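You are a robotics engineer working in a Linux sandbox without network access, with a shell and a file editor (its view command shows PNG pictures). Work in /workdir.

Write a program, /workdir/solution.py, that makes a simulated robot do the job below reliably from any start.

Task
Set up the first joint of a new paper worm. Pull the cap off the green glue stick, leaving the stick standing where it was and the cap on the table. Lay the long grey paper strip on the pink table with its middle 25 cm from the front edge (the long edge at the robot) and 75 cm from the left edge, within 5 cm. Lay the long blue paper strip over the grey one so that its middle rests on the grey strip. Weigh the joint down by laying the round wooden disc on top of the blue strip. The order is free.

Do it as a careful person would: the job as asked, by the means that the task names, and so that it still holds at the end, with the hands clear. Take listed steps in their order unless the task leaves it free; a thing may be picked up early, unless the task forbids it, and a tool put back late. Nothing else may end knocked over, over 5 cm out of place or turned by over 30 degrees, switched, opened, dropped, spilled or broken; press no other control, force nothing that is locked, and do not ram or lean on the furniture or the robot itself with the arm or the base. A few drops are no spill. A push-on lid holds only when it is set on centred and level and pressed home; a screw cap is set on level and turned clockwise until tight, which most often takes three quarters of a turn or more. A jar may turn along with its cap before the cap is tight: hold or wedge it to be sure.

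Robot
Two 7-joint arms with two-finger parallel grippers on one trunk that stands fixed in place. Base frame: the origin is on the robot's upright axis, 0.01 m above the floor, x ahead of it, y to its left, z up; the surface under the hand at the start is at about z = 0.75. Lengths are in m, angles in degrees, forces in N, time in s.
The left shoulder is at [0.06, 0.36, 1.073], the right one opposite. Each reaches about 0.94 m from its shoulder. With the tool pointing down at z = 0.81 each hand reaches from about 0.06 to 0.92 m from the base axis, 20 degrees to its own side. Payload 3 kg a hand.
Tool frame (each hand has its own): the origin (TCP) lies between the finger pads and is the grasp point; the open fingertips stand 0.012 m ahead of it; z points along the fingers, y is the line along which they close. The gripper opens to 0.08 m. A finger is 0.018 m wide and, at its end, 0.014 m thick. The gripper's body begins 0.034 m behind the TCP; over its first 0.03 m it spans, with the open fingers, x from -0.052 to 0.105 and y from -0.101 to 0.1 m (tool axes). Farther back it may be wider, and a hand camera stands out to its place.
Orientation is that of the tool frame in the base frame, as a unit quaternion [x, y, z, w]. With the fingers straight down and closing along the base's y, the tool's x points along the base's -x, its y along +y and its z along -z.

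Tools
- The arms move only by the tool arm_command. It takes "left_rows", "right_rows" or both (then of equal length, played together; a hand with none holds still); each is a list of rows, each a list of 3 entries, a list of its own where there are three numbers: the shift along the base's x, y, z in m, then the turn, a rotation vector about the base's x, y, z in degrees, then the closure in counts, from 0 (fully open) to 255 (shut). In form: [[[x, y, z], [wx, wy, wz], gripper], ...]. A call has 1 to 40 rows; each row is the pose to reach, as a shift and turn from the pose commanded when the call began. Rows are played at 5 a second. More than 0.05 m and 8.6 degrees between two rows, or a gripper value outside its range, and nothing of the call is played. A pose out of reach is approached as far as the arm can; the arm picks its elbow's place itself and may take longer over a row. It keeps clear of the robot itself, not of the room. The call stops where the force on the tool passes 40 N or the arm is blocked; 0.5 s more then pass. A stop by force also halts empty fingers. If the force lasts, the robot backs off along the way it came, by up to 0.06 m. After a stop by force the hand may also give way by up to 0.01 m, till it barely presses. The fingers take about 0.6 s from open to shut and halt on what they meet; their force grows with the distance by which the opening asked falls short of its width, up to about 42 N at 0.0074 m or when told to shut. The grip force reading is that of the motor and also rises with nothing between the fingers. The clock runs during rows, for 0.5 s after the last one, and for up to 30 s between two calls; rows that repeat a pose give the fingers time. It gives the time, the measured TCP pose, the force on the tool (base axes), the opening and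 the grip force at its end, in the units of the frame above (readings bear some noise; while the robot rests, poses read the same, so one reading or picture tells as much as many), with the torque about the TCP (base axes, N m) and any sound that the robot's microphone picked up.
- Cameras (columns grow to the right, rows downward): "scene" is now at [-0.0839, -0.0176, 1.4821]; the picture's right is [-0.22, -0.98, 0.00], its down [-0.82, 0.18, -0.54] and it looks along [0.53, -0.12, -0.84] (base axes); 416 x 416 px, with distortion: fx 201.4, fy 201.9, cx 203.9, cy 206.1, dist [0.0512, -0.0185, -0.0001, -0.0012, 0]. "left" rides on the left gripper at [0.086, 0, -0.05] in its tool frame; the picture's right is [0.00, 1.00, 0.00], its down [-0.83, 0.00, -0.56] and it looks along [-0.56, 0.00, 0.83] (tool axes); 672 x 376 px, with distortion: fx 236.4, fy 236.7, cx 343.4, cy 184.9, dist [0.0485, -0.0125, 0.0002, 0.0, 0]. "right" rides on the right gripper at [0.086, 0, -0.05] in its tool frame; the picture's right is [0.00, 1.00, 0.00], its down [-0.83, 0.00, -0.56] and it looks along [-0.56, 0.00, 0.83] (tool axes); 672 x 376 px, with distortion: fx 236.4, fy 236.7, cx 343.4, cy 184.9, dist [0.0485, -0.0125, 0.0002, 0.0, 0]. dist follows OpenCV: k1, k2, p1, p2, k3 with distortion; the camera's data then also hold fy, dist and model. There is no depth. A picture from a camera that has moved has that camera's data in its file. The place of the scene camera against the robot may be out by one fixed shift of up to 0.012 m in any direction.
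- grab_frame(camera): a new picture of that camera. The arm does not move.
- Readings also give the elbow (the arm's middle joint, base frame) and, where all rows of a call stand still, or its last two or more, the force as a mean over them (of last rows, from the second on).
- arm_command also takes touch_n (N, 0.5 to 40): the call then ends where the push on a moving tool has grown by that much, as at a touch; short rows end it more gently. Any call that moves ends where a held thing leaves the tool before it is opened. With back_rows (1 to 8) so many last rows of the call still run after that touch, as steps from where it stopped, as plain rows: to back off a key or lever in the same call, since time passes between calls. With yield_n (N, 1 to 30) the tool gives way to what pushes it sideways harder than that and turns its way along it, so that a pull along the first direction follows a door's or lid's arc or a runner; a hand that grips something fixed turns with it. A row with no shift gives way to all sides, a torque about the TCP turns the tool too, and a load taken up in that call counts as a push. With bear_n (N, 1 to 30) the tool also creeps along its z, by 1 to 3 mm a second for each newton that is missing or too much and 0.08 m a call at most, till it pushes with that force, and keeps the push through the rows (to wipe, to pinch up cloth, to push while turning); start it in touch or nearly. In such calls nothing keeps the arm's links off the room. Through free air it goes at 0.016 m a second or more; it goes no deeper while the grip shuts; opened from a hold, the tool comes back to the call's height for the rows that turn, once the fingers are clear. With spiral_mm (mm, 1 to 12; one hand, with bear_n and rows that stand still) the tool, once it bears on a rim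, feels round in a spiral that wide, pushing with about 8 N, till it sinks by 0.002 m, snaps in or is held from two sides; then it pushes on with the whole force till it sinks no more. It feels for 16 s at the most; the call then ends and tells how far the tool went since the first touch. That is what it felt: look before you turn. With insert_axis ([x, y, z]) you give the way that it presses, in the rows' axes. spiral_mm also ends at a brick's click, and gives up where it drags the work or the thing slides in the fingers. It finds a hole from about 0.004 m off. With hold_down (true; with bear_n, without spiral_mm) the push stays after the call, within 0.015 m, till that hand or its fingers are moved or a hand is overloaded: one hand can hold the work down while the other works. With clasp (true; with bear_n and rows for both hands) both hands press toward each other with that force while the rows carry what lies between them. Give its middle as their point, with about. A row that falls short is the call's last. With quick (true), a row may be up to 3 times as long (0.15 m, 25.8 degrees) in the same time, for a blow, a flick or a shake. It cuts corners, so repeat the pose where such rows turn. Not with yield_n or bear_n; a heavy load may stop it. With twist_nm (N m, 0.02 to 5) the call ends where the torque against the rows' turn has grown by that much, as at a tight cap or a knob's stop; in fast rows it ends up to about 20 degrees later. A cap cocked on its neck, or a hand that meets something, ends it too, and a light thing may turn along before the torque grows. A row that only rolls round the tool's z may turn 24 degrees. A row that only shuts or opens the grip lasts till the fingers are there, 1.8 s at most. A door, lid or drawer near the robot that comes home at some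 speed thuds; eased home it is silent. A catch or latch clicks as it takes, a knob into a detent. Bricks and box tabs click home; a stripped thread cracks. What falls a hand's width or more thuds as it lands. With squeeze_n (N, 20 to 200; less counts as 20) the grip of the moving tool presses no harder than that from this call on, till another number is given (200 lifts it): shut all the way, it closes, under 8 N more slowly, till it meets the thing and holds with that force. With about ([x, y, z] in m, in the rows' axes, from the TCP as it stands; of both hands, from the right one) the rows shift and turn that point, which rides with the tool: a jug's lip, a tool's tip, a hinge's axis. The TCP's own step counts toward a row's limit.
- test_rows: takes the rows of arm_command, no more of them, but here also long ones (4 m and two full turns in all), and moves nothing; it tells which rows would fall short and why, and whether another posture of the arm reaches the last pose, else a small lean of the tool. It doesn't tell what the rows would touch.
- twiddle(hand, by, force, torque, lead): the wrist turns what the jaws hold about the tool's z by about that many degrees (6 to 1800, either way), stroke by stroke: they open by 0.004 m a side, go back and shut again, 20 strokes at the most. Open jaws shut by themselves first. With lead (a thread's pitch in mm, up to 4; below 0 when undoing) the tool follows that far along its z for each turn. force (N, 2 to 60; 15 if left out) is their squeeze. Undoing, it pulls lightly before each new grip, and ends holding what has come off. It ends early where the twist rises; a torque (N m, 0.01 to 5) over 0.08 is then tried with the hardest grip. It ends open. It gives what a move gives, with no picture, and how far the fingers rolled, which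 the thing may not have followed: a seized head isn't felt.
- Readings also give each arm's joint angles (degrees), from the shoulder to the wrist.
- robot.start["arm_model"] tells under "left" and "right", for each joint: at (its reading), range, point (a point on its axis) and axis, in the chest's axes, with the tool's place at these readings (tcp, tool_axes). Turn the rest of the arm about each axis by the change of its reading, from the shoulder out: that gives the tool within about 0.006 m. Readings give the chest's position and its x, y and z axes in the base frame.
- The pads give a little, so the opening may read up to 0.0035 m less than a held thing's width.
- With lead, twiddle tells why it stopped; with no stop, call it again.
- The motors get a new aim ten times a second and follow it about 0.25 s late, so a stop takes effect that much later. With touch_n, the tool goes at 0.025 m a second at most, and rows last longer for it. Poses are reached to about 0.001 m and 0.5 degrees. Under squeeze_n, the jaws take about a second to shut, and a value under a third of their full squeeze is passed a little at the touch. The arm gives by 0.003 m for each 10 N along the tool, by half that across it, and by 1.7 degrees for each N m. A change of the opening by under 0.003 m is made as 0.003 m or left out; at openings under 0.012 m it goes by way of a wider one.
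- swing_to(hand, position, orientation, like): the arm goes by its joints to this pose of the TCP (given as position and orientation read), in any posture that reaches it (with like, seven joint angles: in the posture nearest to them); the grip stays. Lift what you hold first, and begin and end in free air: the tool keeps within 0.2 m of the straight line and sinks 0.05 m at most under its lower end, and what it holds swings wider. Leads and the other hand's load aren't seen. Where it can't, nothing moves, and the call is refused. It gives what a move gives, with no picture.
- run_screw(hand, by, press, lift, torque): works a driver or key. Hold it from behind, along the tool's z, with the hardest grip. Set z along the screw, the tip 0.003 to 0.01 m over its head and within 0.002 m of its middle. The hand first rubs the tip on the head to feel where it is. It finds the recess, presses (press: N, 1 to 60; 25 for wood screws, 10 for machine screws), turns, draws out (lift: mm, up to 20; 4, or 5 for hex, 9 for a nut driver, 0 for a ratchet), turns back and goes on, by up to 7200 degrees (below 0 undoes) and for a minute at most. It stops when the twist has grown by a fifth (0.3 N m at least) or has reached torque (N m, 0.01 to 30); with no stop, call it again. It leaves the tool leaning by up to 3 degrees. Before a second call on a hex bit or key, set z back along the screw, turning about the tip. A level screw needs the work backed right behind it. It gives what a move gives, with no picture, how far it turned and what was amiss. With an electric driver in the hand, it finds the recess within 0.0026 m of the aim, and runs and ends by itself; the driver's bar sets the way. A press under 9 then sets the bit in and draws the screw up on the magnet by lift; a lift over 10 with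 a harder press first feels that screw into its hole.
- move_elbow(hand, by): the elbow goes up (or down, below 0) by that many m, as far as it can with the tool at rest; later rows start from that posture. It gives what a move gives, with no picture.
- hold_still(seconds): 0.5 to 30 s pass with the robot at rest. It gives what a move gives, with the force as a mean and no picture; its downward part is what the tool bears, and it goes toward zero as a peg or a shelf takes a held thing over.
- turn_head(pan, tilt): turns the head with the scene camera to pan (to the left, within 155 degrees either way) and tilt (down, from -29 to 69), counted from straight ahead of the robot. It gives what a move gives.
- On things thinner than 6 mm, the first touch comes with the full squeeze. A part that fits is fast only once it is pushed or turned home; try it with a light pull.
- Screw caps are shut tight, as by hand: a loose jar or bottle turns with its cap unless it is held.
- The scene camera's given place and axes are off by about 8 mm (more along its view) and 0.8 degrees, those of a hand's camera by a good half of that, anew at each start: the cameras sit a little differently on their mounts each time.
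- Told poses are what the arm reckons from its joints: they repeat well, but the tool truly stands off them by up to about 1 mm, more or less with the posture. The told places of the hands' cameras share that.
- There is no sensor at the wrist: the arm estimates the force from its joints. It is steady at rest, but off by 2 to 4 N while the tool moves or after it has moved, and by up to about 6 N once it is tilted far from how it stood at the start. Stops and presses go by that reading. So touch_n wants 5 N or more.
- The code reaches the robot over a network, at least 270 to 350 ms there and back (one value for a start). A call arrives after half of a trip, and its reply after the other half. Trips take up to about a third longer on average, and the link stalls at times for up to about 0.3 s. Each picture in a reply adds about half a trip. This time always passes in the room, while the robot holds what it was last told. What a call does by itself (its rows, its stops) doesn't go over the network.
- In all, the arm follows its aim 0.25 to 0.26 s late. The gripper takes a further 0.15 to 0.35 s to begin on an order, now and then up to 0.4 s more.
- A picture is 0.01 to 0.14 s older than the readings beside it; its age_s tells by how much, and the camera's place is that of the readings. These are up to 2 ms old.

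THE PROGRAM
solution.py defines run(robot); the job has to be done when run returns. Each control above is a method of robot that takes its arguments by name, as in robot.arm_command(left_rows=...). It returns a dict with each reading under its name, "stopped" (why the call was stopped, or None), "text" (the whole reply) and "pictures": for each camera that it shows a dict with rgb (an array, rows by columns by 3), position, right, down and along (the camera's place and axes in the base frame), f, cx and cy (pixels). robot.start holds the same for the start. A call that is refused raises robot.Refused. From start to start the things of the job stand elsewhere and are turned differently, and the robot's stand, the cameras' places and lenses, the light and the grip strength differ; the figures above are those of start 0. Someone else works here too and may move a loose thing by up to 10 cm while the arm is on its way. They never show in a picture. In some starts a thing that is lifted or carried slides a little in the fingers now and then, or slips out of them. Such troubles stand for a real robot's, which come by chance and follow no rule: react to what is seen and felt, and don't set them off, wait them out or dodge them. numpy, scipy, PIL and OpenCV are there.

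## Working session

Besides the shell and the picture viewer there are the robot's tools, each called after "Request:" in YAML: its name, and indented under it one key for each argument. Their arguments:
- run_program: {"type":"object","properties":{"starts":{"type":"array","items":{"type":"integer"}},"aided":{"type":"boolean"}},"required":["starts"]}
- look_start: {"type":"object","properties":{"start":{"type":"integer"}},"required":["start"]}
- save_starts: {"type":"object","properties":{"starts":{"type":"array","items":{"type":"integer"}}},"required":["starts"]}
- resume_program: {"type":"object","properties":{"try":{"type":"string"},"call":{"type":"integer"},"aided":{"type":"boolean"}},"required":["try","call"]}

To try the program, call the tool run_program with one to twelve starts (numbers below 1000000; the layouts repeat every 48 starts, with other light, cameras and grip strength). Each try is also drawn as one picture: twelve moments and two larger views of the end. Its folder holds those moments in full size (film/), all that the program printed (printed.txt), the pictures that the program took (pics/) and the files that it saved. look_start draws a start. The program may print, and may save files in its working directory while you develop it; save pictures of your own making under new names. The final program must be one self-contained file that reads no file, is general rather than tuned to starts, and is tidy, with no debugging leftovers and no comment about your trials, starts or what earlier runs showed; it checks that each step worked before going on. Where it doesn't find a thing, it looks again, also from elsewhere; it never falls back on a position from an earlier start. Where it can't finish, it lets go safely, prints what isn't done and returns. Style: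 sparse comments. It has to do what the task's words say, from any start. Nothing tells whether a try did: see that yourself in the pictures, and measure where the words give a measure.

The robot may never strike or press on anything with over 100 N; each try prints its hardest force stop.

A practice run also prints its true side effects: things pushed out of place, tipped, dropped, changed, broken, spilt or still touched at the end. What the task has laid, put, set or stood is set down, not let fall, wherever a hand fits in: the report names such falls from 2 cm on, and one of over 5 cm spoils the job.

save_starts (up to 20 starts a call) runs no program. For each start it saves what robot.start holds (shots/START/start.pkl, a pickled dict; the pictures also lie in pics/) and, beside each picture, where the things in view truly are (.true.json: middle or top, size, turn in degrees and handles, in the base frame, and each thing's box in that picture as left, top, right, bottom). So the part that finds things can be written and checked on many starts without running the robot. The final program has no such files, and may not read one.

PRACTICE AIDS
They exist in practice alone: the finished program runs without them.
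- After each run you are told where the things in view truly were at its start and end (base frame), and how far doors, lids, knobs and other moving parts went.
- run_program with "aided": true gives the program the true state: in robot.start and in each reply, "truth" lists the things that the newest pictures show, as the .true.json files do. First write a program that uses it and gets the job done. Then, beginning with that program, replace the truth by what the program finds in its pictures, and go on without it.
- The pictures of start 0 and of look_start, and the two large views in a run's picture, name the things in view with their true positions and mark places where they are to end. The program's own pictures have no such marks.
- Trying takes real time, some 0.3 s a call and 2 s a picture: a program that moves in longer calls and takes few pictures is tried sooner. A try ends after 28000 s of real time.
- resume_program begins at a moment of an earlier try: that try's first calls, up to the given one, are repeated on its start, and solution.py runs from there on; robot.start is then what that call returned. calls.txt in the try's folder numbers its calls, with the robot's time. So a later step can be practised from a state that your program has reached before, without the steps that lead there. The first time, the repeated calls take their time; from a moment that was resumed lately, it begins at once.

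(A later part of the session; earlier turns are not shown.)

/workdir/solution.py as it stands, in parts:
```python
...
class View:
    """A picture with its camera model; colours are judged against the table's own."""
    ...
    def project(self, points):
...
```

Request:
run_program:
  starts: [38,39,40,41,42,43,44,45,46,47]
  aided: false

```text
start 38: the program ran to its end; ended at 274 s after 136 calls; force stops 0; side effects: none; picture: runs/030_start38/film.png
truly, at the start (base frame, m): glue stick middle [0.699, -0.145, 0.8], turned -85.0 degrees; paper strip middle [0.758, 0.314, 0.758], its own corners [[0.905, 0.296, 0.758], [0.617, 0.361, 0.761], [0.611, 0.332, 0.76], [0.9, 0.268, 0.757]], 100% lying open; pink craft table top [0.702, 0.176, 0.757], turned -85.0 degrees; paper strip middle [0.731, 0.033, 0.757], its own corners [[0.813, 0.158, 0.758], [0.63, -0.077, 0.757], [0.65, -0.093, 0.757], [0.833, 0.143, 0.758]], 100% lying open; wooden disc middle [0.397, -0.102, 0.76], turned 9.0 degrees; glue cap middle [0.699, -0.145, 0.831], turned -85.0 degrees; paper circle middle [0.641, -0.23, 0.757], its own corners [[0.62, -0.213, 0.757], [0.624, -0.251, 0.757], [0.661, -0.247, 0.757], [0.658, -0.21, 0.757]], 100% lying open; glue stick knob middle [0.699, -0.145, 0.763], turned to -0.0 degrees (shut 0.0, open 360.0); pen cap middle [0.548, 0.52, 0.763], turned -166.0 degrees; paper slip middle [0.641, -0.351, 0.757], its own corners [[0.596, -0.304, 0.757], [0.613, -0.408, 0.757], [0.686, -0.397, 0.757], [0.67, -0.293, 0.757]], 100% lying open; jar cap middle [0.81, -0.001, 0.791], turned -85.0 degrees; jar cap middle [0.834, 0.026, 0.791], turned -85.0 degrees; paint jar middle [0.81, -0.001, 0.776], turned -85.0 degrees
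truly, at the end (base frame, m): glue stick middle [0.699, -0.146, 0.8], turned -85.0 degrees; paper strip middle [0.498, 0.156, 0.757], its own corners [[0.633, 0.093, 0.758], [0.379, 0.246, 0.759], [0.365, 0.22, 0.759], [0.618, 0.067, 0.758]], 100% lying open; pink craft table top [0.702, 0.176, 0.757], turned -85.0 degrees; paper strip middle [0.501, 0.154, 0.757], its own corners [[0.569, 0.288, 0.758], [0.414, 0.034, 0.757], [0.435, 0.02, 0.757], [0.59, 0.274, 0.758]], 100% lying open; wooden disc middle [0.501, 0.157, 0.76], turned 51.0 degrees; paper slip middle [0.641, -0.351, 0.757], its own corners [[0.596, -0.304, 0.757], [0.613, -0.408, 0.757], [0.686, -0.397, 0.757], [0.67, -0.293, 0.757]], 100% lying open; paper circle middle [0.641, -0.23, 0.757], its own corners [[0.62, -0.213, 0.757], [0.624, -0.251, 0.757], [0.661, -0.247, 0.757], [0.658, -0.21, 0.757]], 100% lying open; mixing dish middle [0.776, -0.339, 0.767], turned -85.0 degrees; glue middle [0.699, -0.146, 0.803], slid to 0.0 (shut 0.0, open 0.004); glue stick knob middle [0.699, -0.146, 0.763], turned to 0.0 degrees (shut 0.0, open 360.0); paint brush middle [0.833, -0.238, 0.76], turned 9.0 degrees; glue cap middle [0.672, -0.071, 0.768], turned -85.0 degrees; googly eye middle [0.903, -0.346, 0.762], turned 55.0 degrees; googly eye middle [0.91, -0.384, 0.762], turned 125.0 degrees; paint brush middle [0.835, -0.2, 0.76], turned -3.0 degrees; small tray middle [0.918, -0.357, 0.764], turned -85.0 degrees
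truly, parts that move: glue stick knob turns from 0 (shut) to 360 (open) degrees: -0 at the start, -0 to -0 on the way, 0 at the end; peg's sprung half turns from 0 (shut) to 14 (open) degrees: -0 at the start, -0 to -0 on the way, -0 at the end; peg's sprung half turns from 0 (shut) to 14 (open) degrees: -0 at the start, -0 to -0 on the way, -0 at the end; peg's sprung half turns from 0 (shut) to 14 (open) degrees: -0 at the start, -0 to -0 on the way, -0 at the end; glue slides from 0 (shut) to 4 (open) mm: 0 at the start, 0 to 0 on the way, 0 at the end
the disc slipped out
done

start 39: the program ran to its end; ended at 276 s after 136 calls; force stops 0; side effects: none; picture: runs/030_start39/film.png
truly, at the start (base frame, m): glue stick middle [0.711, -0.208, 0.812], turned -86.0 degrees; paper strip middle [0.779, 0.25, 0.77], its own corners [[0.926, 0.23, 0.77], [0.639, 0.3, 0.773], [0.632, 0.271, 0.772], [0.92, 0.201, 0.77]], 100% lying open; pink craft table top [0.72, 0.114, 0.769], turned -86.0 degrees; paper strip middle [0.747, -0.03, 0.769], its own corners [[0.831, 0.093, 0.77], [0.644, -0.138, 0.77], [0.663, -0.155, 0.77], [0.85, 0.077, 0.77]], 100% lying open; wooden disc middle [0.55, -0.162, 0.772], turned -141.0 degrees; glue cap middle [0.711, -0.208, 0.843], turned -86.0 degrees; paper circle middle [0.651, -0.292, 0.769], its own corners [[0.631, -0.274, 0.769], [0.633, -0.312, 0.769], [0.671, -0.31, 0.769], [0.669, -0.272, 0.769]], 100% lying open; paper slip middle [0.649, -0.412, 0.769], its own corners [[0.605, -0.365, 0.769], [0.619, -0.469, 0.769], [0.693, -0.459, 0.769], [0.679, -0.355, 0.769]], 100% lying open; glue stick knob middle [0.711, -0.208, 0.775], turned to -0.0 degrees (shut 0.0, open 360.0); mixing dish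 middle [0.784, -0.403, 0.78], turned -86.0 degrees; pen cap middle [0.573, 0.46, 0.775], turned -167.0 degrees; paint brush middle [0.846, -0.265, 0.773], turned -4.0 degrees; paint brush middle [0.843, -0.303, 0.773], turned 8.0 degrees; peg's sprung half middle [0.667, 0.495, 0.78], turned to -0.0 degrees (shut 0.0, open 14.0); jar cap middle [0.835, -0.095, 0.803], turned -86.0 degrees; clothes peg middle [0.664, 0.501, 0.773], turned -66.0 degrees
truly, at the end (base frame, m): glue stick middle [0.711, -0.208, 0.812], turned -86.0 degrees; paper strip middle [0.517, 0.104, 0.769], its own corners [[0.65, 0.04, 0.77], [0.399, 0.195, 0.771], [0.384, 0.169, 0.771], [0.636, 0.014, 0.77]], 100% lying open; pink craft table top [0.72, 0.114, 0.769], turned -86.0 degrees; paper strip middle [0.52, 0.102, 0.769], its own corners [[0.588, 0.236, 0.77], [0.432, -0.018, 0.769], [0.453, -0.032, 0.77], [0.609, 0.222, 0.77]], 100% lying open; wooden disc middle [0.517, 0.104, 0.772], turned -168.0 degrees; paper slip middle [0.649, -0.412, 0.769], its own corners [[0.605, -0.365, 0.769], [0.619, -0.469, 0.769], [0.693, -0.459, 0.769], [0.679, -0.355, 0.769]], 100% lying open; paper circle middle [0.651, -0.292, 0.769], its own corners [[0.631, -0.274, 0.769], [0.633, -0.312, 0.769], [0.671, -0.31, 0.769], [0.669, -0.272, 0.769]], 100% lying open; mixing dish middle [0.784, -0.403, 0.78], turned -86.0 degrees; glue middle [0.711, -0.208, 0.815], slid to -0.0 (shut 0.0, open 0.004)
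truly, parts that move: glue stick knob turns from 0 (shut) to 360 (open) degrees: -0 at the start, -0 to -0 on the way, 0 at the end; peg's sprung half turns from 0 (shut) to 14 (open) degrees: -0 at the start, -0 to -0 on the way, -0 at the end; peg's sprung half turns from 0 (shut) to 14 (open) degrees: -0 at the start, -0 to -0 on the way, -0 at the end; peg's sprung half turns from 0 (shut) to 14 (open) degrees: -0 at the start, -0 to -0 on the way, -0 at the end; stapler head turns from 4 (shut) to 0 (open) degrees: 4 at the start, 4 to 4 on the way, 4 at the end; glue slides from 0 (shut) to 4 (open) mm: -0 at the start, -0 to -0 on the way, -0 at the end
done

start 40: the program ran to its end; ended at 275 s after 138 calls; force stops 0; side effects: none; picture: runs/030_start40/film.png
truly, at the start (base frame, m): glue stick middle [0.658, -0.264, 0.798], turned -97.0 degrees; paper strip middle [0.807, 0.174, 0.756], its own corners [[0.948, 0.128, 0.756], [0.678, 0.248, 0.759], [0.666, 0.22, 0.758], [0.937, 0.101, 0.756]], 100% lying open; pink craft table top [0.724, 0.05, 0.755], turned -97.0 degrees; paper strip middle [0.725, -0.096, 0.755], its own corners [[0.83, 0.01, 0.756], [0.604, -0.184, 0.755], [0.62, -0.204, 0.755], [0.846, -0.009, 0.756]], 100% lying open; wooden disc middle [0.538, 0.044, 0.758], turned 121.0 degrees; glue cap middle [0.658, -0.264, 0.829], turned -97.0 degrees; paper circle middle [0.584, -0.336, 0.755], its own corners [[0.568, -0.315, 0.755], [0.563, -0.353, 0.755], [0.601, -0.357, 0.755], [0.605, -0.32, 0.755]], 100% lying open; pen cap middle [0.642, 0.417, 0.761], turned -178.0 degrees; glue stick knob middle [0.658, -0.264, 0.761], turned to -0.0 degrees (shut 0.0, open 360.0); paper slip middle [0.561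, -0.454, 0.755], its own corners [[0.526, -0.4, 0.755], [0.521, -0.505, 0.755], [0.595, -0.508, 0.755], [0.6, -0.404, 0.755]], 100% lying open; peg's sprung half middle [0.74, 0.435, 0.766], turned to -0.0 degrees (shut 0.0, open 14.0); clothes peg middle [0.739, 0.441, 0.759], turned -77.0 degrees; felt pen middle [0.639, 0.471, 0.761], turned -178.0 degrees; mixing dish middle [0.695, -0.47, 0.766], turned -97.0 degrees; jar cap middle [0.824, -0.124, 0.789], turned -97.0 degrees; jar cap middle [0.795, -0.145, 0.789], turned -97.0 degrees
truly, at the end (base frame, m): glue stick middle [0.657, -0.265, 0.798], turned -96.0 degrees; paper strip middle [0.521, 0.069, 0.755], its own corners [[0.641, -0.018, 0.756], [0.421, 0.179, 0.757], [0.402, 0.156, 0.757], [0.623, -0.04, 0.756]], 100% lying open; pink craft table top [0.724, 0.05, 0.755], turned -97.0 degrees; paper strip middle [0.518, 0.07, 0.755], its own corners [[0.607, 0.19, 0.756], [0.41, -0.033, 0.755], [0.429, -0.051, 0.755], [0.625, 0.173, 0.756]], 100% lying open; wooden disc middle [0.519, 0.074, 0.758], turned 99.0 degrees; paper slip middle [0.561, -0.454, 0.755], its own corners [[0.526, -0.4, 0.755], [0.521, -0.505, 0.755], [0.595, -0.508, 0.755], [0.6, -0.404, 0.755]], 100% lying open; glue middle [0.657, -0.265, 0.801], slid to -0.0 (shut 0.0, open 0.004); paper circle middle [0.584, -0.336, 0.755], its own corners [[0.568, -0.315, 0.755], [0.563, -0.353, 0.755], [0.601, -0.357, 0.755], [0.605, -0.32, 0.755]], 100% lying open; mixing dish middle [0.695, -0.47, 0.766], turned -97.0 degrees; glue stick knob middle [0.657, -0.265, 0.761], turned to 0.0 degrees (shut 0.0, open 360.0); paint brush middle [0.771, -0.382, 0.758], turned -3.0 degrees; paint brush middle [0.78, -0.345, 0.758], turned -15.0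 degrees; glue cap middle [0.637, -0.192, 0.766], turned -98.0 degrees; googly eye middle [0.818, -0.502, 0.76], turned 43.0 degrees; googly eye middle [0.818, -0.54, 0.76], turned 113.0 degrees; small tray middle [0.83, -0.516, 0.762], turned -97.0 degrees
truly, parts that move: glue stick knob turns from 0 (shut) to 360 (open) degrees: -0 at the start, -0 to -0 on the way, 0 at the end; peg's sprung half turns from 0 (shut) to 14 (open) degrees: -0 at the start, -0 to -0 on the way, -0 at the end; peg's sprung half turns from 0 (shut) to 14 (open) degrees: -0 at the start, -0 to -0 on the way, -0 at the end; peg's sprung half turns from 0 (shut) to 14 (open) degrees: -0 at the start, -0 to -0 on the way, -0 at the end; glue slides from 0 (shut) to 4 (open) mm: -0 at the start, -0 to -0 on the way, -0 at the end
done

start 41: the program ran to its end; ended at 237 s after 123 calls; force stops 0; side effects: none; picture: runs/030_start41/film.png
truly, at the start (base frame, m): glue stick middle [0.668, -0.268, 0.811], turned -93.0 degrees; paper strip middle [0.792, 0.178, 0.769], its own corners [[0.935, 0.14, 0.769], [0.658, 0.245, 0.772], [0.649, 0.217, 0.771], [0.925, 0.113, 0.769]], 100% lying open; pink craft table top [0.716, 0.05, 0.768], turned -93.0 degrees; paper strip middle [0.725, -0.096, 0.769], its own corners [[0.824, 0.017, 0.769], [0.61, -0.19, 0.769], [0.627, -0.209, 0.769], [0.841, -0.002, 0.769]], 100% lying open; wooden disc middle [0.325, -0.034, 0.771], turned 52.0 degrees; glue cap middle [0.668, -0.268, 0.842], turned -93.0 degrees; paper circle middle [0.598, -0.344, 0.768], its own corners [[0.581, -0.324, 0.768], [0.578, -0.362, 0.768], [0.616, -0.364, 0.768], [0.619, -0.326, 0.768]], 100% lying open; paper slip middle [0.582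, -0.463, 0.768], its own corners [[0.544, -0.411, 0.768], [0.545, -0.516, 0.768], [0.619, -0.515, 0.768], [0.618, -0.41, 0.768]], 100% lying open; glue stick knob middle [0.668, -0.268, 0.774], turned to -0.0 degrees (shut 0.0, open 360.0); mixing dish middle [0.716, -0.471, 0.779], turned -93.0 degrees; pen cap middle [0.613, 0.412, 0.774], turned -174.0 degrees; paint brush middle [0.788, -0.378, 0.772], turned 1.0 degrees; paint brush middle [0.795, -0.341, 0.772], turned -11.0 degrees; peg's sprung half middle [0.71, 0.435, 0.779], turned to -0.0 degrees (shut 0.0, open 14.0); clothes peg middle [0.708, 0.441, 0.772], turned -73.0 degrees; felt pen middle [0.607, 0.466, 0.774], turned -174.0 degrees
truly, at the end (base frame, m): glue stick middle [0.667, -0.267, 0.811], turned -93.0 degrees; paper strip middle [0.511, 0.056, 0.768], its own corners [[0.635, -0.025, 0.769], [0.405, 0.161, 0.77], [0.387, 0.137, 0.77], [0.618, -0.048, 0.769]], 100% lying open; pink craft table top [0.716, 0.05, 0.768], turned -93.0 degrees; paper strip middle [0.515, 0.054, 0.768], its own corners [[0.599, 0.178, 0.769], [0.413, -0.055, 0.769], [0.432, -0.072, 0.769], [0.618, 0.162, 0.769]], 100% lying open; wooden disc middle [0.515, 0.054, 0.772], turned 25.0 degrees; paper slip middle [0.582, -0.463, 0.768], its own corners [[0.544, -0.411, 0.768], [0.545, -0.516, 0.768], [0.619, -0.515, 0.768], [0.618, -0.41, 0.768]], 100% lying open; paper circle middle [0.598, -0.344, 0.768], its own corners [[0.581, -0.324, 0.768], [0.578, -0.362, 0.768], [0.616, -0.364, 0.768], [0.619, -0.326, 0.768]], 100% lying open; glue middle [0.667, -0.267, 0.814], slid to -0.0 (shut 0.0, open 0.004); mixing dish middle [0.716, -0.471, 0.779], turned -93.0 degrees; glue stick knob middle [0.667, -0.267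, 0.774], turned to 0.0 degrees (shut 0.0, open 360.0); paint brush middle [0.788, -0.378, 0.772], turned 1.0 degrees; glue cap middle [0.637, -0.191, 0.779], turned -94.0 degrees; paint brush middle [0.795, -0.341, 0.772], turned -11.0 degrees; googly eye middle [0.841, -0.496, 0.773], turned 47.0 degrees; googly eye middle [0.843, -0.534, 0.773], turned 117.0 degrees; small tray middle [0.854, -0.509, 0.775], turned -93.0 degrees
truly, parts that move: glue stick knob turns from 0 (shut) to 360 (open) degrees: -0 at the start, -0 to -0 on the way, 0 at the end; peg's sprung half turns from 0 (shut) to 14 (open) degrees: -0 at the start, -0 to -0 on the way, -0 at the end; peg's sprung half turns from 0 (shut) to 14 (open) degrees: -0 at the start, -0 to -0 on the way, -0 at the end; peg's sprung half turns from 0 (shut) to 14 (open) degrees: -0 at the start, -0 to -0 on the way, -0 at the end; glue slides from 0 (shut) to 4 (open) mm: -0 at the start, -0 to -0 on the way, -0 at the end
done

start 42: the program ran to its end; ended at 278 s after 138 calls; force stops 0; side effects: none; picture: runs/030_start42/film.png
truly, at the start (base frame, m): glue stick middle [0.621, -0.303, 0.799], turned -96.0 degrees; paper strip middle [0.768, 0.136, 0.757], its own corners [[0.909, 0.09, 0.757], [0.638, 0.209, 0.76], [0.627, 0.181, 0.759], [0.898, 0.063, 0.756]], 100% lying open; pink craft table top [0.686, 0.011, 0.756], turned -96.0 degrees; paper strip middle [0.687, -0.135, 0.756], its own corners [[0.792, -0.028, 0.757], [0.567, -0.223, 0.756], [0.583, -0.243, 0.756], [0.808, -0.047, 0.757]], 100% lying open; wooden disc middle [0.467, 0.017, 0.759], turned -26.0 degrees; glue cap middle [0.621, -0.303, 0.83], turned -96.0 degrees; paper circle middle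 [0.548, -0.376, 0.756], its own corners [[0.531, -0.355, 0.756], [0.527, -0.393, 0.756], [0.565, -0.397, 0.756], [0.569, -0.359, 0.756]], 100% lying open; glue stick knob middle [0.621, -0.303, 0.762], turned to -0.0 degrees (shut 0.0, open 360.0); paper slip middle [0.525, -0.494, 0.756], its own corners [[0.49, -0.44, 0.756], [0.486, -0.545, 0.756], [0.56, -0.548, 0.756], [0.564, -0.443, 0.756]], 100% lying open; mixing dish middle [0.659, -0.509, 0.766], turned -96.0 degrees; paint brush middle [0.744, -0.383, 0.759], turned -14.0 degrees; paint brush middle [0.735, -0.42, 0.759], turned -2.0 degrees; jar cap middle [0.763, -0.214, 0.79], turned -96.0 degrees; jar cap middle [0.758, -0.184, 0.79], turned -96.0 degrees; paint jar middle [0.763, -0.214, 0.775], turned -96.0 degrees; pen cap middle [0.601, 0.378, 0.762], turned -177.0 degrees
truly, at the end (base frame, m): glue stick middle [0.621, -0.303, 0.799], turned -96.0 degrees; paper strip middle [0.481, 0.026, 0.756], its own corners [[0.61, -0.048, 0.757], [0.369, 0.124, 0.758], [0.353, 0.099, 0.758], [0.594, -0.072, 0.757]], 100% lying open; pink craft table top [0.686, 0.011, 0.756], turned -96.0 degrees; paper strip middle [0.484, 0.027, 0.756], its own corners [[0.561, 0.156, 0.757], [0.387, -0.086, 0.756], [0.407, -0.102, 0.756], [0.581, 0.141, 0.757]], 100% lying open; wooden disc middle [0.483, 0.026, 0.759], turned -34.0 degrees; glue middle [0.621, -0.303, 0.802], slid to -0.0 (shut 0.0, open 0.004); paper circle middle [0.548, -0.376, 0.756], its own corners [[0.531, -0.355, 0.756], [0.527, -0.393, 0.756], [0.565, -0.397, 0.756], [0.569, -0.359, 0.756]], 100% lying open; paper slip middle [0.525, -0.494, 0.756], its own corners [[0.49, -0.44, 0.756], [0.486, -0.545, 0.756], [0.56, -0.548, 0.756],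 [0.564, -0.443, 0.756]], 100% lying open; mixing dish middle [0.659, -0.509, 0.766], turned -96.0 degrees; glue stick knob middle [0.621, -0.303, 0.762], turned to 0.0 degrees (shut 0.0, open 360.0); paint brush middle [0.735, -0.42, 0.759], turned -2.0 degrees; paint brush middle [0.744, -0.383, 0.759], turned -14.0 degrees; glue cap middle [0.601, -0.228, 0.767], turned -98.0 degrees; googly eye middle [0.783, -0.54, 0.761], turned 44.0 degrees; jar cap middle [0.763, -0.214, 0.79], turned -96.0 degrees; small tray middle [0.795, -0.554, 0.763], turned -96.0 degrees
truly, parts that move: glue stick knob turns from 0 (shut) to 360 (open) degrees: -0 at the start, -0 to -0 on the way, 0 at the end; peg's sprung half turns from 0 (shut) to 14 (open) degrees: -0 at the start, -0 to -0 on the way, -0 at the end; peg's sprung half turns from 0 (shut) to 14 (open) degrees: -0 at the start, -0 to -0 on the way, -0 at the end; peg's sprung half turns from 0 (shut) to 14 (open) degrees: -0 at the start, -0 to -0 on the way, -0 at the end; glue slides from 0 (shut) to 4 (open) mm: -0 at the start, -0 to -0 on the way, -0 at the end
done

start 43: the program ran to its end; ended at 260 s after 127 calls; force stops 0; side effects: none; picture: runs/030_start43/film.png
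truly, at the start (base frame, m): glue stick middle [0.702, -0.155, 0.801], turned -96.0 degrees; paper strip middle [0.846, 0.285, 0.759], its own corners [[0.988, 0.24, 0.759], [0.716, 0.358, 0.762], [0.705, 0.33, 0.761], [0.977, 0.213, 0.759]], 100% lying open; pink craft table top [0.765, 0.161, 0.758], turned -96.0 degrees; paper strip middle [0.767, 0.014, 0.759], its own corners [[0.871, 0.122, 0.759], [0.647, -0.075, 0.759], [0.663, -0.095, 0.759], [0.887, 0.103, 0.759]], 100% lying open; wooden disc middle [0.339, -0.256, 0.761], turned 74.0 degrees; glue cap middle [0.702, -0.155, 0.832], turned -96.0 degrees; paper circle middle [0.629, -0.227, 0.758], its own corners [[0.612, -0.207, 0.758], [0.608, -0.244, 0.758], [0.646, -0.248, 0.758], [0.65, -0.211, 0.758]], 100% lying open; paper slip middle [0.606, -0.346, 0.758], its own corners [[0.571, -0.292, 0.758], [0.568, -0.397, 0.758], [0.642, -0.399, 0.758], [0.645, -0.295, 0.758]], 100% lying open; glue stick knob middle [0.702, -0.155, 0.764], turned to -0.0 degrees (shut 0.0, open 360.0); mixing dish middle [0.741, -0.36, 0.769], turned -96.0 degrees; pen cap middle [0.679, 0.527, 0.764], turned -177.0 degrees; paint brush middle [0.816, -0.271, 0.762], turned -2.0 degrees; paint brush middle [0.825, -0.234, 0.762], turned -14.0 degrees; felt pen middle [0.676, 0.581, 0.764], turned -177.0 degrees; peg's sprung half middle [0.777, 0.545, 0.769], turned to -0.0 degrees (shut 0.0, open 14.0); clothes peg middle [0.776, 0.552, 0.762], turned -76.0 degrees
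truly, at the end (base frame, m): glue stick middle [0.702, -0.155, 0.801], turned -96.0 degrees; paper strip middle [0.56, 0.166, 0.758], its own corners [[0.688, 0.09, 0.759], [0.45, 0.266, 0.76], [0.433, 0.242, 0.76], [0.671, 0.066, 0.759]], 100% lying open; pink craft table top [0.765, 0.161, 0.758], turned -96.0 degrees; paper strip middle [0.562, 0.167, 0.758], its own corners [[0.641, 0.294, 0.759], [0.464, 0.055, 0.759], [0.484, 0.039, 0.759], [0.66, 0.279, 0.759]], 100% lying open; wooden disc middle [0.561, 0.167, 0.762], turned 54.0 degrees; paper slip middle [0.606, -0.346, 0.758], its own corners [[0.571, -0.292, 0.758], [0.568, -0.397, 0.758], [0.642, -0.399, 0.758], [0.645, -0.295, 0.758]], 100% lying open; mixing dish middle [0.741, -0.36, 0.769], turned -96.0 degrees; paper circle middle [0.629, -0.227, 0.758], its own corners [[0.612, -0.207, 0.758], [0.608, -0.244, 0.758], [0.646, -0.248, 0.758], [0.65, -0.211, 0.758]], 100% lying open; glue middle [0.702, -0.155, 0.804], slid to -0.0 (shut 0.0, open 0.004); googly eye middle [0.864, -0.429, 0.763], turned 114.0 degrees; googly eye middle [0.864, -0.391, 0.763], turned 44.0 degrees; paint brush middle [0.816, -0.271, 0.762], turned -2.0 degrees; glue stick knob middle [0.702, -0.155, 0.764], turned to 0.0 degrees (shut 0.0, open 360.0); small tray middle [0.877, -0.404, 0.765], turned -96.0 degrees; paint brush middle [0.825, -0.234, 0.762], turned -14.0 degrees; googly eye middle [0.892, -0.408, 0.763], turned -26.0 degrees
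truly, parts that move: glue stick knob turns from 0 (shut) to 360 (open) degrees: -0 at the start, -0 to -0 on the way, 0 at the end; peg's sprung half turns from 0 (shut) to 14 (open) degrees: -0 at the start, -0 to -0 on the way, -0 at the end; glue slides from 0 (shut) to 4 (open) mm: -0 at the start, -0 to -0 on the way, -0 at the end
done

start 44: the program ran to its end; ended at 295 s after 150 calls; force stops 0; side effects: none; picture: runs/030_start44/film.png
truly, at the start (base frame, m): glue stick middle [0.655, -0.243, 0.804], turned -96.0 degrees; paper strip middle [0.8, 0.197, 0.762], its own corners [[0.941, 0.152, 0.762], [0.67, 0.27, 0.765], [0.659, 0.242, 0.764], [0.93, 0.125, 0.762]], 100% lying open; pink craft table top [0.719, 0.072, 0.761], turned -96.0 degrees; paper strip middle [0.721, -0.074, 0.761], its own corners [[0.825, 0.034, 0.762], [0.601, -0.163, 0.761], [0.617, -0.183, 0.761], [0.841, 0.015, 0.762]], 100% lying open; wooden disc middle [0.517, -0.13, 0.764], turned -107.0 degrees; glue cap middle [0.655, -0.243, 0.835], turned -96.0 degrees; paper circle middle [0.582, -0.315, 0.761], its own corners [[0.565, -0.295, 0.761], [0.561, -0.332, 0.761], [0.599, -0.336, 0.761], [0.603, -0.299, 0.761]], 100% lying open; glue stick knob middle [0.655, -0.243, 0.767], turned to -0.0 degrees (shut 0.0, open 360.0); paper slip middle [0.56, -0.434, 0.761], its own corners [[0.525, -0.38, 0.761], [0.521, -0.485, 0.761], [0.595, -0.487, 0.761], [0.599, -0.383, 0.761]], 100% lying open; mixing dish middle [0.694, -0.448, 0.772], turned -96.0 degrees; paint brush middle [0.779, -0.322, 0.764], turned -14.0 degrees; paint brush middle [0.77, -0.359, 0.764], turned -2.0 degrees; pen cap middle [0.633, 0.439, 0.767], turned -177.0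 degrees; jar cap middle [0.797, -0.153, 0.795], turned -96.0 degrees; peg's sprung half middle [0.731, 0.457, 0.772], turned to -0.0 degrees (shut 0.0, open 14.0); paint jar middle [0.797, -0.153, 0.78], turned -96.0 degrees
truly, at the end (base frame, m): glue stick middle [0.655, -0.243, 0.804], turned -96.0 degrees; paper strip middle [0.517, 0.077, 0.761], its own corners [[0.646, 0.003, 0.762], [0.405, 0.176, 0.763], [0.389, 0.151, 0.763], [0.629, -0.021, 0.762]], 100% lying open; pink craft table top [0.719, 0.072, 0.761], turned -96.0 degrees; paper strip middle [0.52, 0.079, 0.761], its own corners [[0.597, 0.207, 0.762], [0.423, -0.035, 0.761], [0.443, -0.05, 0.762], [0.617, 0.192, 0.762]], 100% lying open; wooden disc middle [0.516, 0.076, 0.764], turned -141.0 degrees; paper slip middle [0.56, -0.434, 0.761], its own corners [[0.525, -0.38, 0.761], [0.521, -0.485, 0.761], [0.595, -0.487, 0.761], [0.599, -0.383, 0.761]], 100% lying open; mixing dish middle [0.694, -0.448, 0.772], turned -96.0 degrees; paper circle middle [0.582, -0.315, 0.761], its own corners [[0.565, -0.295, 0.761], [0.561, -0.332, 0.761], [0.599, -0.336, 0.761], [0.603, -0.299, 0.761]], 100% lying open; glue middle [0.655, -0.243, 0.807], slid to -0.0 (shut 0.0, open 0.004); glue stick knob middle [0.655, -0.243, 0.767], turned to 0.0 degrees (shut 0.0, open 360.0); paint brush middle [0.77, -0.359, 0.764], turned -2.0 degrees; googly eye middle [0.818, -0.479, 0.766], turned 44.0 degrees; paint brush middle [0.779, -0.322, 0.764], turned -14.0 degrees; small tray middle [0.83, -0.492, 0.768], turned -96.0 degrees; googly eye middle [0.846, -0.496, 0.766], turned -26.0 degrees; googly eye middle [0.847, -0.466, 0.766], turned -96.0 degrees
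truly, parts that move: glue stick knob turns from 0 (shut) to 360 (open) degrees: -0 at the start, -0 to -0 on the way, 0 at the end; peg's sprung half turns from 0 (shut) to 14 (open) degrees: -0 at the start, -0 to -0 on the way, -0 at the end; peg's sprung half turns from 0 (shut) to 14 (open) degrees: -0 at the start, -0 to -0 on the way, -0 at the end; stapler head turns from 4 (shut) to 0 (open) degrees: 4 at the start, 4 to 4 on the way, 4 at the end; peg's sprung half turns from 0 (shut) to 14 (open) degrees: -0 at the start, -0 to -0 on the way, -0 at the end; glue slides from 0 (shut) to 4 (open) mm: -0 at the start, -0 to -0 on the way, -0 at the end
done

start 45: the program ran to its end; ended at 275 s after 161 calls; force stops 0; side effects: none; picture: runs/030_start45/film.png
truly, at the start (base frame, m): glue stick middle [0.674, -0.302, 0.802], turned -93.0 degrees; paper strip middle [0.794, 0.145, 0.76], its own corners [[0.938, 0.108, 0.76], [0.661, 0.211, 0.763], [0.651, 0.183, 0.763], [0.928, 0.08, 0.76]], 100% lying open; pink craft table top [0.72, 0.016, 0.759], turned -93.0 degrees; paper strip middle [0.73, -0.13, 0.76], its own corners [[0.828, -0.017, 0.76], [0.615, -0.225, 0.76], [0.632, -0.244, 0.76], [0.845, -0.035, 0.76]], 100% lying open; wooden disc middle [0.386, -0.443, 0.762], turned 113.0 degrees; glue cap middle [0.674, -0.302, 0.833], turned -93.0 degrees; paper circle middle [0.605, -0.378, 0.759], its own corners [[0.587, -0.358, 0.759], [0.585, -0.396, 0.759], [0.623, -0.398, 0.759], [0.625, -0.36, 0.759]], 100% lying open; glue stick knob middle [0.674, -0.302, 0.765], turned to -0.0 degrees (shut 0.0, open 360.0); paper slip middle [0.589, -0.498, 0.759], its own corners [[0.551, -0.446, 0.759], [0.553,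 -0.551, 0.759], [0.627, -0.549, 0.759], [0.625, -0.444, 0.759]], 100% lying open; mixing dish middle [0.724, -0.504, 0.77], turned -93.0 degrees; paint brush middle [0.801, -0.374, 0.763], turned -11.0 degrees; paint brush middle [0.794, -0.412, 0.763], turned 1.0 degrees; jar cap middle [0.81, -0.204, 0.793], turned -93.0 degrees; jar cap middle [0.803, -0.174, 0.793], turned -93.0 degrees; paint jar middle [0.81, -0.204, 0.779], turned -93.0 degrees; paint jar middle [0.803, -0.174, 0.779], turned -93.0 degrees
truly, at the end (base frame, m): glue stick middle [0.674, -0.301, 0.802], turned -93.0 degrees; paper strip middle [0.52, 0.029, 0.76], its own corners [[0.645, -0.051, 0.76], [0.413, 0.134, 0.761], [0.396, 0.11, 0.762], [0.627, -0.074, 0.76]], 100% lying open; pink craft table top [0.72, 0.016, 0.759], turned -93.0 degrees; paper strip middle [0.523, 0.027, 0.76], its own corners [[0.606, 0.151, 0.76], [0.421, -0.081, 0.76], [0.44, -0.098, 0.76], [0.626, 0.135, 0.76]], 100% lying open; wooden disc middle [0.521, 0.027, 0.763], turned 93.0 degrees; glue middle [0.674, -0.301, 0.805], slid to -0.0 (shut 0.0, open 0.004); paper circle middle [0.605, -0.378, 0.759], its own corners [[0.587, -0.358, 0.759], [0.585, -0.396, 0.759], [0.623, -0.398, 0.759], [0.625, -0.36, 0.759]], 100% lying open; paper slip middle [0.589, -0.498, 0.759], its own corners [[0.551, -0.446, 0.759], [0.553, -0.551, 0.759], [0.627, -0.549, 0.759], [0.625, -0.444, 0.759]], 100% lying open; glue stick knob middle [0.674, -0.301, 0.765], turned to 0.0 degrees (shut 0.0, open 360.0); mixing dish middle [0.724, -0.504, 0.77], turned -93.0 degrees; glue cap middle [0.612, -0.201, 0.771], turned -92.0 degrees; paint brush middle [0.794, -0.412, 0.763], turned 1.0 degrees; paint brush middle [0.801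, -0.374, 0.763], turned -11.0 degrees; pen cap middle [0.614, 0.378, 0.765], turned -174.0 degrees; jar cap middle [0.81, -0.204, 0.793], turned -93.0 degrees; googly eye middle [0.849, -0.529, 0.764], turned 47.0 degrees
truly, parts that move: glue stick knob turns from 0 (shut) to 360 (open) degrees: -0 at the start, -0 to -0 on the way, 0 at the end; peg's sprung half turns from 0 (shut) to 14 (open) degrees: -0 at the start, -0 to -0 on the way, -0 at the end; peg's sprung half turns from 0 (shut) to 14 (open) degrees: -0 at the start, -0 to -0 on the way, -0 at the end; peg's sprung half turns from 0 (shut) to 14 (open) degrees: -0 at the start, -0 to -0 on the way, -0 at the end; stapler head turns from 4 (shut) to 0 (open) degrees: 4 at the start, 4 to 4 on the way, 4 at the end; glue slides from 0 (shut) to 4 (open) mm: -0 at the start, -0 to -0 on the way, -0 at the end
the disc slipped out
done

start 46: the program ran to its end; ended at 243 s after 136 calls; force stops 1, the hardest at 40 N; side effects: none; picture: runs/030_start46/film.png
truly, at the start (base frame, m): glue stick middle [0.651, -0.325, 0.81], turned -95.0 degrees; paper strip middle [0.788, 0.117, 0.768], its own corners [[0.93, 0.075, 0.768], [0.657, 0.188, 0.771], [0.646, 0.16, 0.771], [0.92, 0.047, 0.768]], 100% lying open; pink craft table top [0.709, -0.009, 0.767], turned -95.0 degrees; paper strip middle [0.714, -0.155, 0.768], its own corners [[0.816, -0.046, 0.768], [0.596, -0.246, 0.768], [0.612, -0.266, 0.768], [0.832, -0.064, 0.768]], 100% lying open; wooden disc middle [0.316, -0.124, 0.77], turned 28.0 degrees; glue cap middle [0.651, -0.325, 0.841], turned -95.0 degrees; paper circle middle [0.58, -0.399, 0.767], its own corners [[0.562, -0.379, 0.767], [0.559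, -0.416, 0.767], [0.597, -0.42, 0.767], [0.6, -0.382, 0.767]], 100% lying open; paper slip middle [0.559, -0.518, 0.767], its own corners [[0.523, -0.465, 0.767], [0.522, -0.57, 0.767], [0.596, -0.571, 0.767], [0.597, -0.466, 0.767]], 100% lying open; glue stick knob middle [0.651, -0.325, 0.773], turned to -0.0 degrees (shut 0.0, open 360.0); pen cap middle [0.616, 0.356, 0.773], turned -176.0 degrees; mixing dish middle [0.694, -0.529, 0.778], turned -95.0 degrees; paint brush middle [0.776, -0.402, 0.771], turned -13.0 degrees; paint brush middle [0.768, -0.439, 0.771], turned -1.0 degrees; felt pen middle [0.612, 0.41, 0.774], turned -176.0 degrees
truly, at the end (base frame, m): glue stick middle [0.651, -0.325, 0.81], turned -95.0 degrees; paper strip middle [0.505, -0.002, 0.768], its own corners [[0.635, -0.073, 0.768], [0.392, 0.095, 0.77], [0.375, 0.069, 0.77], [0.619, -0.098, 0.768]], 100% lying open; pink craft table top [0.709, -0.009, 0.767], turned -95.0 degrees; paper strip middle [0.503, -0.004, 0.768], its own corners [[0.577, 0.126, 0.768], [0.409, -0.119, 0.768], [0.429, -0.135, 0.768], [0.597, 0.112, 0.768]], 100% lying open; wooden disc middle [0.503, -0.003, 0.771], turned 66.0 degrees; glue middle [0.651, -0.325, 0.814], slid to -0.0 (shut 0.0, open 0.004); paper circle middle [0.58, -0.399, 0.767], its own corners [[0.562, -0.379, 0.767], [0.559, -0.416, 0.767], [0.597, -0.42, 0.767], [0.6, -0.382, 0.767]], 100% lying open; paper slip middle [0.559, -0.518, 0.767], its own corners [[0.523, -0.465, 0.767], [0.522, -0.57, 0.767], [0.596, -0.571, 0.767], [0.597, -0.466, 0.767]], 100% lying open; glue stick knob middle [0.651, -0.325, 0.773], turned to 0.0 degrees (shut 0.0, open 360.0); mixing dish middle [0.694, -0.529, 0.778], turned -95.0 degrees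; glue cap middle [0.594, -0.247, 0.779], turned -89.0 degrees; paint brush middle [0.768, -0.439, 0.771], turned -1.0 degrees; paint brush middle [0.776, -0.402, 0.771], turned -13.0 degrees; jar cap middle [0.791, -0.233, 0.802], turned -95.0 degrees; pen cap middle [0.616, 0.356, 0.773], turned -176.0 degrees; jar cap middle [0.786, -0.202, 0.802], turned -95.0 degrees
truly, parts that move: glue stick knob turns from 0 (shut) to 360 (open) degrees: -0 at the start, -0 to -0 on the way, 0 at the end; peg's sprung half turns from 0 (shut) to 14 (open) degrees: -0 at the start, -0 to -0 on the way, -0 at the end; peg's sprung half turns from 0 (shut) to 14 (open) degrees: -0 at the start, -0 to -0 on the way, -0 at the end; peg's sprung half turns from 0 (shut) to 14 (open) degrees: -0 at the start, -0 to -0 on the way, -0 at the end; glue slides from 0 (shut) to 4 (open) mm: -0 at the start, -0 to -0 on the way, -0 at the end
done

start 47: the program ran to its end; ended at 315 s after 164 calls; force stops 0; side effects: none; picture: runs/030_start47/film.png
truly, at the start (base frame, m): glue stick middle [0.678, -0.264, 0.808], turned -91.0 degrees; paper strip middle [0.781, 0.187, 0.766], its own corners [[0.926, 0.156, 0.766], [0.645, 0.248, 0.769], [0.637, 0.219, 0.768], [0.918, 0.128, 0.765]], 100% lying open; pink craft table top [0.712, 0.056, 0.765], turned -91.0 degrees; paper strip middle [0.727, -0.09, 0.765], its own corners [[0.821, 0.027, 0.766], [0.616, -0.189, 0.765], [0.634, -0.207, 0.765], [0.839, 0.01, 0.766]], 100% lying open; wooden disc middle [0.509, -0.086, 0.768], turned -32.0 degrees; glue cap middle [0.678, -0.264, 0.839], turned -91.0 degrees; paper circle middle [0.612, -0.343, 0.765], its own corners [[0.593, -0.324, 0.765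], [0.593, -0.362, 0.765], [0.631, -0.362, 0.765], [0.631, -0.324, 0.765]], 100% lying open; glue stick knob middle [0.678, -0.264, 0.771], turned to -0.0 degrees (shut 0.0, open 360.0); paper slip middle [0.6, -0.463, 0.765], its own corners [[0.56, -0.412, 0.765], [0.567, -0.517, 0.765], [0.64, -0.513, 0.765], [0.634, -0.408, 0.765]], 100% lying open; pen cap middle [0.593, 0.413, 0.771], turned -172.0 degrees; peg's sprung half middle [0.689, 0.44, 0.776], turned to -0.0 degrees (shut 0.0, open 14.0); felt pen middle [0.585, 0.466, 0.771], turned -172.0 degrees; clothes peg middle [0.687, 0.446, 0.769], turned -71.0 degrees; mixing dish middle [0.735, -0.464, 0.775], turned -91.0 degrees; jar cap middle [0.811, -0.161, 0.799], turned -91.0 degrees; paint brush middle [0.808, -0.331, 0.768], turned -9.0 degrees
truly, at the end (base frame, m): glue stick middle [0.679, -0.263, 0.808], turned -91.0 degrees; paper strip middle [0.506, 0.051, 0.765], its own corners [[0.641, -0.01, 0.766], [0.386, 0.139, 0.767], [0.372, 0.113, 0.767], [0.627, -0.036, 0.766]], 100% lying open; pink craft table top [0.712, 0.056, 0.765], turned -91.0 degrees; paper strip middle [0.508, 0.053, 0.765], its own corners [[0.571, 0.188, 0.766], [0.424, -0.071, 0.765], [0.446, -0.084, 0.765], [0.592, 0.176, 0.766]], 100% lying open; wooden disc middle [0.504, 0.052, 0.768], turned -65.0 degrees; paper slip middle [0.6, -0.463, 0.765], its own corners [[0.56, -0.412, 0.765], [0.567, -0.517, 0.765], [0.64, -0.513, 0.765], [0.634, -0.408, 0.765]], 100% lying open; paper circle middle [0.612, -0.343, 0.765], its own corners [[0.593, -0.324, 0.765], [0.593, -0.362, 0.765], [0.631, -0.362, 0.765], [0.631, -0.324, 0.765]], 100% lying open; glue middle [0.679, -0.263, 0.811], slid to -0.0 (shut 0.0, open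 0.004); mixing dish middle [0.735, -0.464, 0.775], turned -91.0 degrees; glue stick knob middle [0.679, -0.263, 0.771], turned to 0.0 degrees (shut 0.0, open 360.0); glue cap middle [0.65, -0.191, 0.776], turned -94.0 degrees; paint brush middle [0.803, -0.369, 0.768], turned 3.0 degrees; paint brush middle [0.808, -0.331, 0.768], turned -9.0 degrees; googly eye middle [0.861, -0.484, 0.77], turned 49.0 degrees; googly eye middle [0.865, -0.522, 0.77], turned 119.0 degrees; pen cap middle [0.593, 0.413, 0.771], turned -172.0 degrees
truly, parts that move: glue stick knob turns from 0 (shut) to 360 (open) degrees: -0 at the start, -0 to -0 on the way, 0 at the end; peg's sprung half turns from 0 (shut) to 14 (open) degrees: -0 at the start, -0 to -0 on the way, -0 at the end; peg's sprung half turns from 0 (shut) to 14 (open) degrees: -0 at the start, -0 to -0 on the way, -0 at the end; peg's sprung half turns from 0 (shut) to 14 (open) degrees: -0 at the start, -0 to -0 on the way, -0 at the end; glue slides from 0 (shut) to 4 (open) mm: -0 at the start, -0 to -0 on the way, -0 at the end
the disc slipped out
the disc slipped out
done
```

```bash
cd /workdir && python3 - <<'E'
import numpy as np
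# start: table xy, turn, grey corners, blue middle, disc, stick before, stick after
R={38:((.702,.176),-85,[[.633,.093],[.379,.246],[.365,.22],[.618,.067]],(.501,.154),(.501,.157),(.699,-.145),(.699,-.146)),
39:((.72,.114),-86,[[.65,.04],[.399,.195],[.384,.169],[.636,.014]],(.52,.102),(.517,.104),(.711,-.208),(.711,-.208)),
40:((.724,.05),-97,[[.641,-.018],[.421,.179],[.402,.156],[.623,-.04]],(.518,.07),(.519,.074),(.658,-.264),(.657,-.265)),
41:((.716,.05),-93,[[.635,-.025],[.405,.161],[.387,.137],[.618,-.048]],(.515,.054),(.515,.054),(.668,-.268),(.667,-.267)),
42:((.686,.011),-96,[[.61,-.048],[.369,.124],[.353,.099],[.594,-.072]],(.484,.027),(.483,.026),(.621,-.303),(.621,-.303)),
43:((.765,.161),-96,[[.688,.09],[.45,.266],[.433,.242],[.671,.066]],(.562,.167),(.561,.167),(.702,-.155),(.702,-.155)),
44:((.719,.072),-96,[[.646,.003],[.405,.176],[.389,.151],[.629,-.021]],(.52,.079),(.516,.076),(.655,-.243),(.655,-.243)),
45:((.72,.016),-93,[[.645,-.051],[.413,.134],[.396,.11],[.627,-.074]],(.523,.027),(.521,.027),(.674,-.302),(.674,-.301)),
46:((.709,-.009),-95,[[.635,-.073],[.392,.095],[.375,.069],[.619,-.098]],(.503,-.004),(.503,-.003),(.651,-.325),(.651,-.325)),
47:((.712,.056),-91,[[.641,-.01],[.386,.139],[.372,.113],[.627,-.036]],(.508,.053),(.504,.052),(.678,-.264),(.679,-.263))}
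n=np.linalg.norm
for s,(t,a,c,b,d,s0,s1) in R.items():
    a=np.radians(a+90);goal=np.array(t)-.2*np.array([np.cos(a),np.sin(a)])
    c=np.array(c);g=c.mean(0);u=(c[0]-c[1])/n(c[0]-c[1]);v=np.array([-u[1],u[0]])
    print(s,'grey off goal %.0f mm | blue middle across grey %.0f mm (half width 15) | disc off blue middle %.0f mm | stick moved %.0f mm'%(1e3*n(g-goal),1e3*abs((b-g)@v),1e3*n(np.subtract(d,b)),1e3*n(np.subtract(s0,s1))))
E
ls runs/030_start39 runs/030_start39/film; ls runs/030_start39/pics | tail -8; grep -n -i "limit" runs/030_start46/calls.txt | head; cmp solution.py dev/final_b.py && echo same
```

```text
38 grey off goal 5 mm | blue middle across grey 1 mm (half width 15) | disc off blue middle 3 mm | stick moved 1 mm
39 grey off goal 6 mm | blue middle across grey 1 mm (half width 15) | disc off blue middle 4 mm | stick moved 0 mm
40 grey off goal 6 mm | blue middle across grey 2 mm (half width 15) | disc off blue middle 4 mm | stick moved 1 mm
41 grey off goal 7 mm | blue middle across grey 1 mm (half width 15) | disc off blue middle 0 mm | stick moved 1 mm
42 grey off goal 8 mm | blue middle across grey 2 mm (half width 15) | disc off blue middle 1 mm | stick moved 0 mm
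43 grey off goal 17 mm | blue middle across grey 2 mm (half width 15) | disc off blue middle 1 mm | stick moved 0 mm
44 grey off goal 16 mm | blue middle across grey 3 mm (half width 15) | disc off blue middle 5 mm | stick moved 0 mm
45 grey off goal 3 mm | blue middle across grey 0 mm (half width 15) | disc off blue middle 2 mm | stick moved 1 mm
46 grey off goal 11 mm | blue middle across grey 3 mm (half width 15) | disc off blue middle 1 mm | stick moved 0 mm
47 grey off goal 10 mm | blue middle across grey 2 mm (half width 15) | disc off blue middle 4 mm | stick moved 1 mm
runs/030_start39:
calls.txt
film
film.png
pics
printed.txt
solution.py

runs/030_start39/film:
00_0s.png
01_18s.png
02_38s.png
03_60s.png
04_80s.png
05_99s.png
06_116s.png
07_138s.png
08_167s.png
09_201s.png
10_239s.png
11_276s.png
160_right.json
160_right.png
163_right.json
163_right.png
165_left.json
165_left.png
167_left.json
167_left.png
same
```

View /workdir/runs/030_start39/film.png

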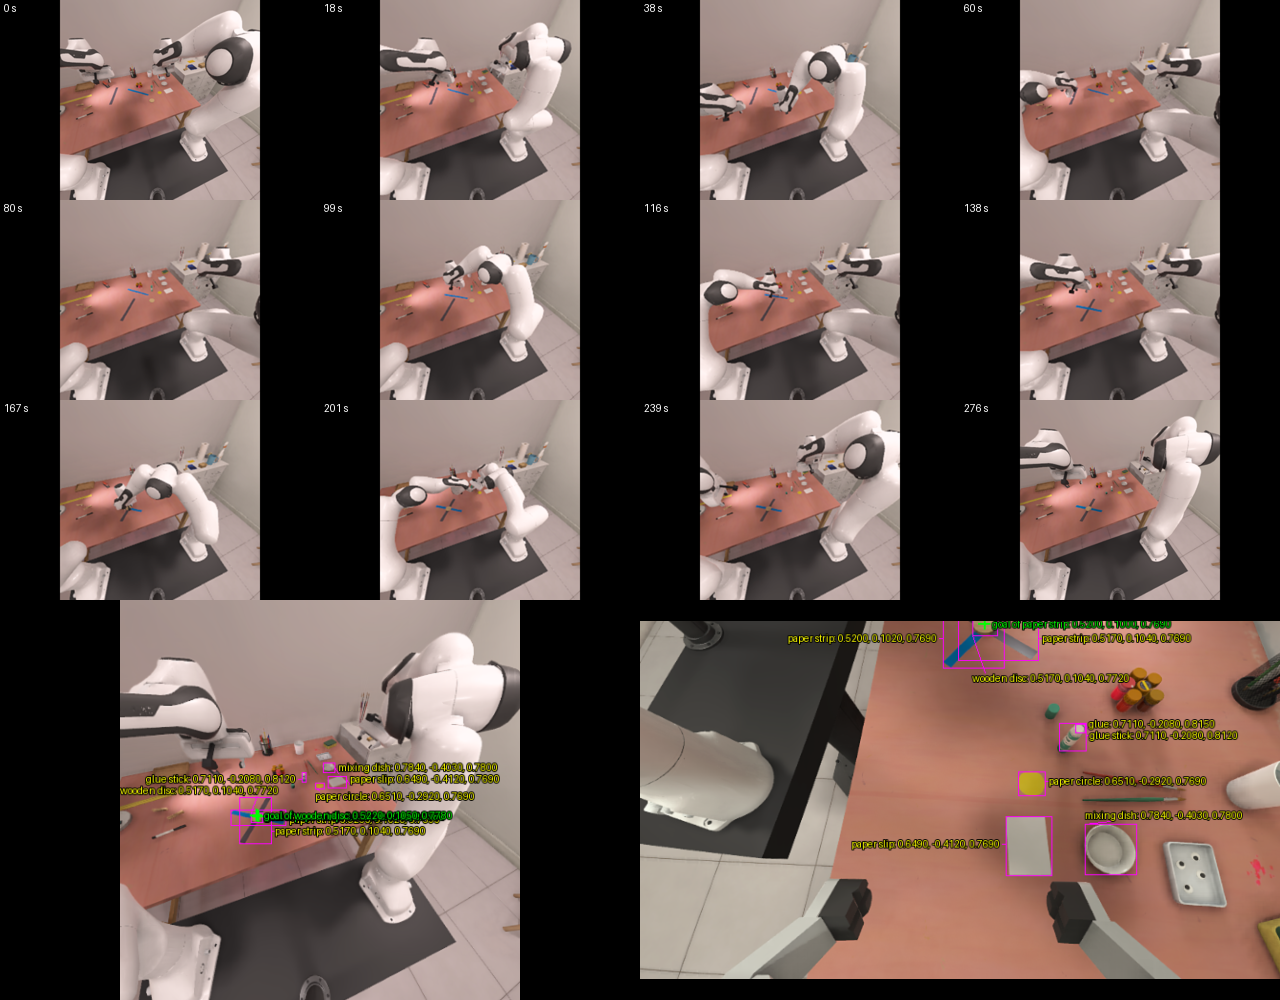

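```bash
cd /workdir && python3 - <<'E'
import numpy as np,glob,json,cv2
from PIL import Image
import solution as S
P={38:((.5,.156,.757),(.699,-.146)),39:((.517,.104,.769),(.711,-.208)),40:((.52,.07,.755),(.657,-.265)),41:((.513,.055,.768),(.667,-.267)),42:((.483,.026,.756),(.621,-.303)),43:((.561,.167,.758),(.702,-.155)),44:((.517,.077,.761),(.655,-.243)),45:((.521,.028,.76),(.674,-.301)),46:((.504,-.003,.768),(.651,-.325)),47:((.506,.052,.765),(.679,-.263))}
tiles={}
for s,(j,st) in P.items():
    fs=[f for f in sorted(glob.glob(f'runs/030_start{s}/pics/*.png')) if 'scene' not in f][-6:]
    vs=[]
    for f in fs:
        d=json.load(open(f[:-3]+'json'));d['rgb']=np.array(Image.open(f).convert('RGB'));vs.append((S.View(d),d['rgb']))
    out=[]
    for p,r in ((np.array(j),.085),(np.array([st[0]-.02,st[1]+.035,j[2]+.03]),.09)):
        best=None
        for v,rgb in vs:
            u=v.project(p);dist=np.linalg.norm(p-v.origin);h=r*236/((p-v.origin)@v.axes[2])
            if h>0 and h*.7<u[0]<672-h*.7 and h*.7<u[1]<300 and (best is None or dist<best[0]): best=(dist,u,h,rgb)
        _,u,h,rgb=best
        t=cv2.resize(cv2.getRectSubPix(rgb,(int(2*h),)*2,tuple(map(float,u))),(250,250),interpolation=cv2.INTER_CUBIC)
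        cv2.putText(t,str(s),(4,18),0,.6,(255,255,255),2);out.append(t)
    tiles[s]=np.vstack(out)
k=list(tiles)
Image.fromarray(np.vstack([np.hstack([tiles[s] for s in k[:5]]),np.hstack([tiles[s] for s in k[5:]])])).save('dev/ends_030.png')
E
rm -rf __pycache__; head -30 runs/030_start46/calls.txt | cut -c1-200
```

```text
1 3.3 s arm_command
2 3.6 s grab_frame
3 5.6 s arm_command
4 5.9 s grab_frame
5 8.5 s arm_command
6 8.8 s grab_frame
7 12.0 s arm_command
8 12.3 s grab_frame
9 16.7 s arm_command
10 17.0 s grab_frame
11 19.2 s arm_command
12 19.5 s grab_frame
13 23.9 s arm_command
14 24.2 s grab_frame
15 29.9 s arm_command
16 31.5 s arm_command
17 31.8 s grab_frame
18 33.6 s arm_command
19 37.3 s arm_command
20 37.6 s grab_frame
21 43.5 s arm_command
22 45.2 s arm_command
23 45.5 s grab_frame
24 47.4 s arm_command
25 53.0 s arm_command
26 56.9 s arm_command
27 57.2 s grab_frame
28 59.6 s arm_command
29 60.0 s grab_frame
30 64.8 s arm_command
```

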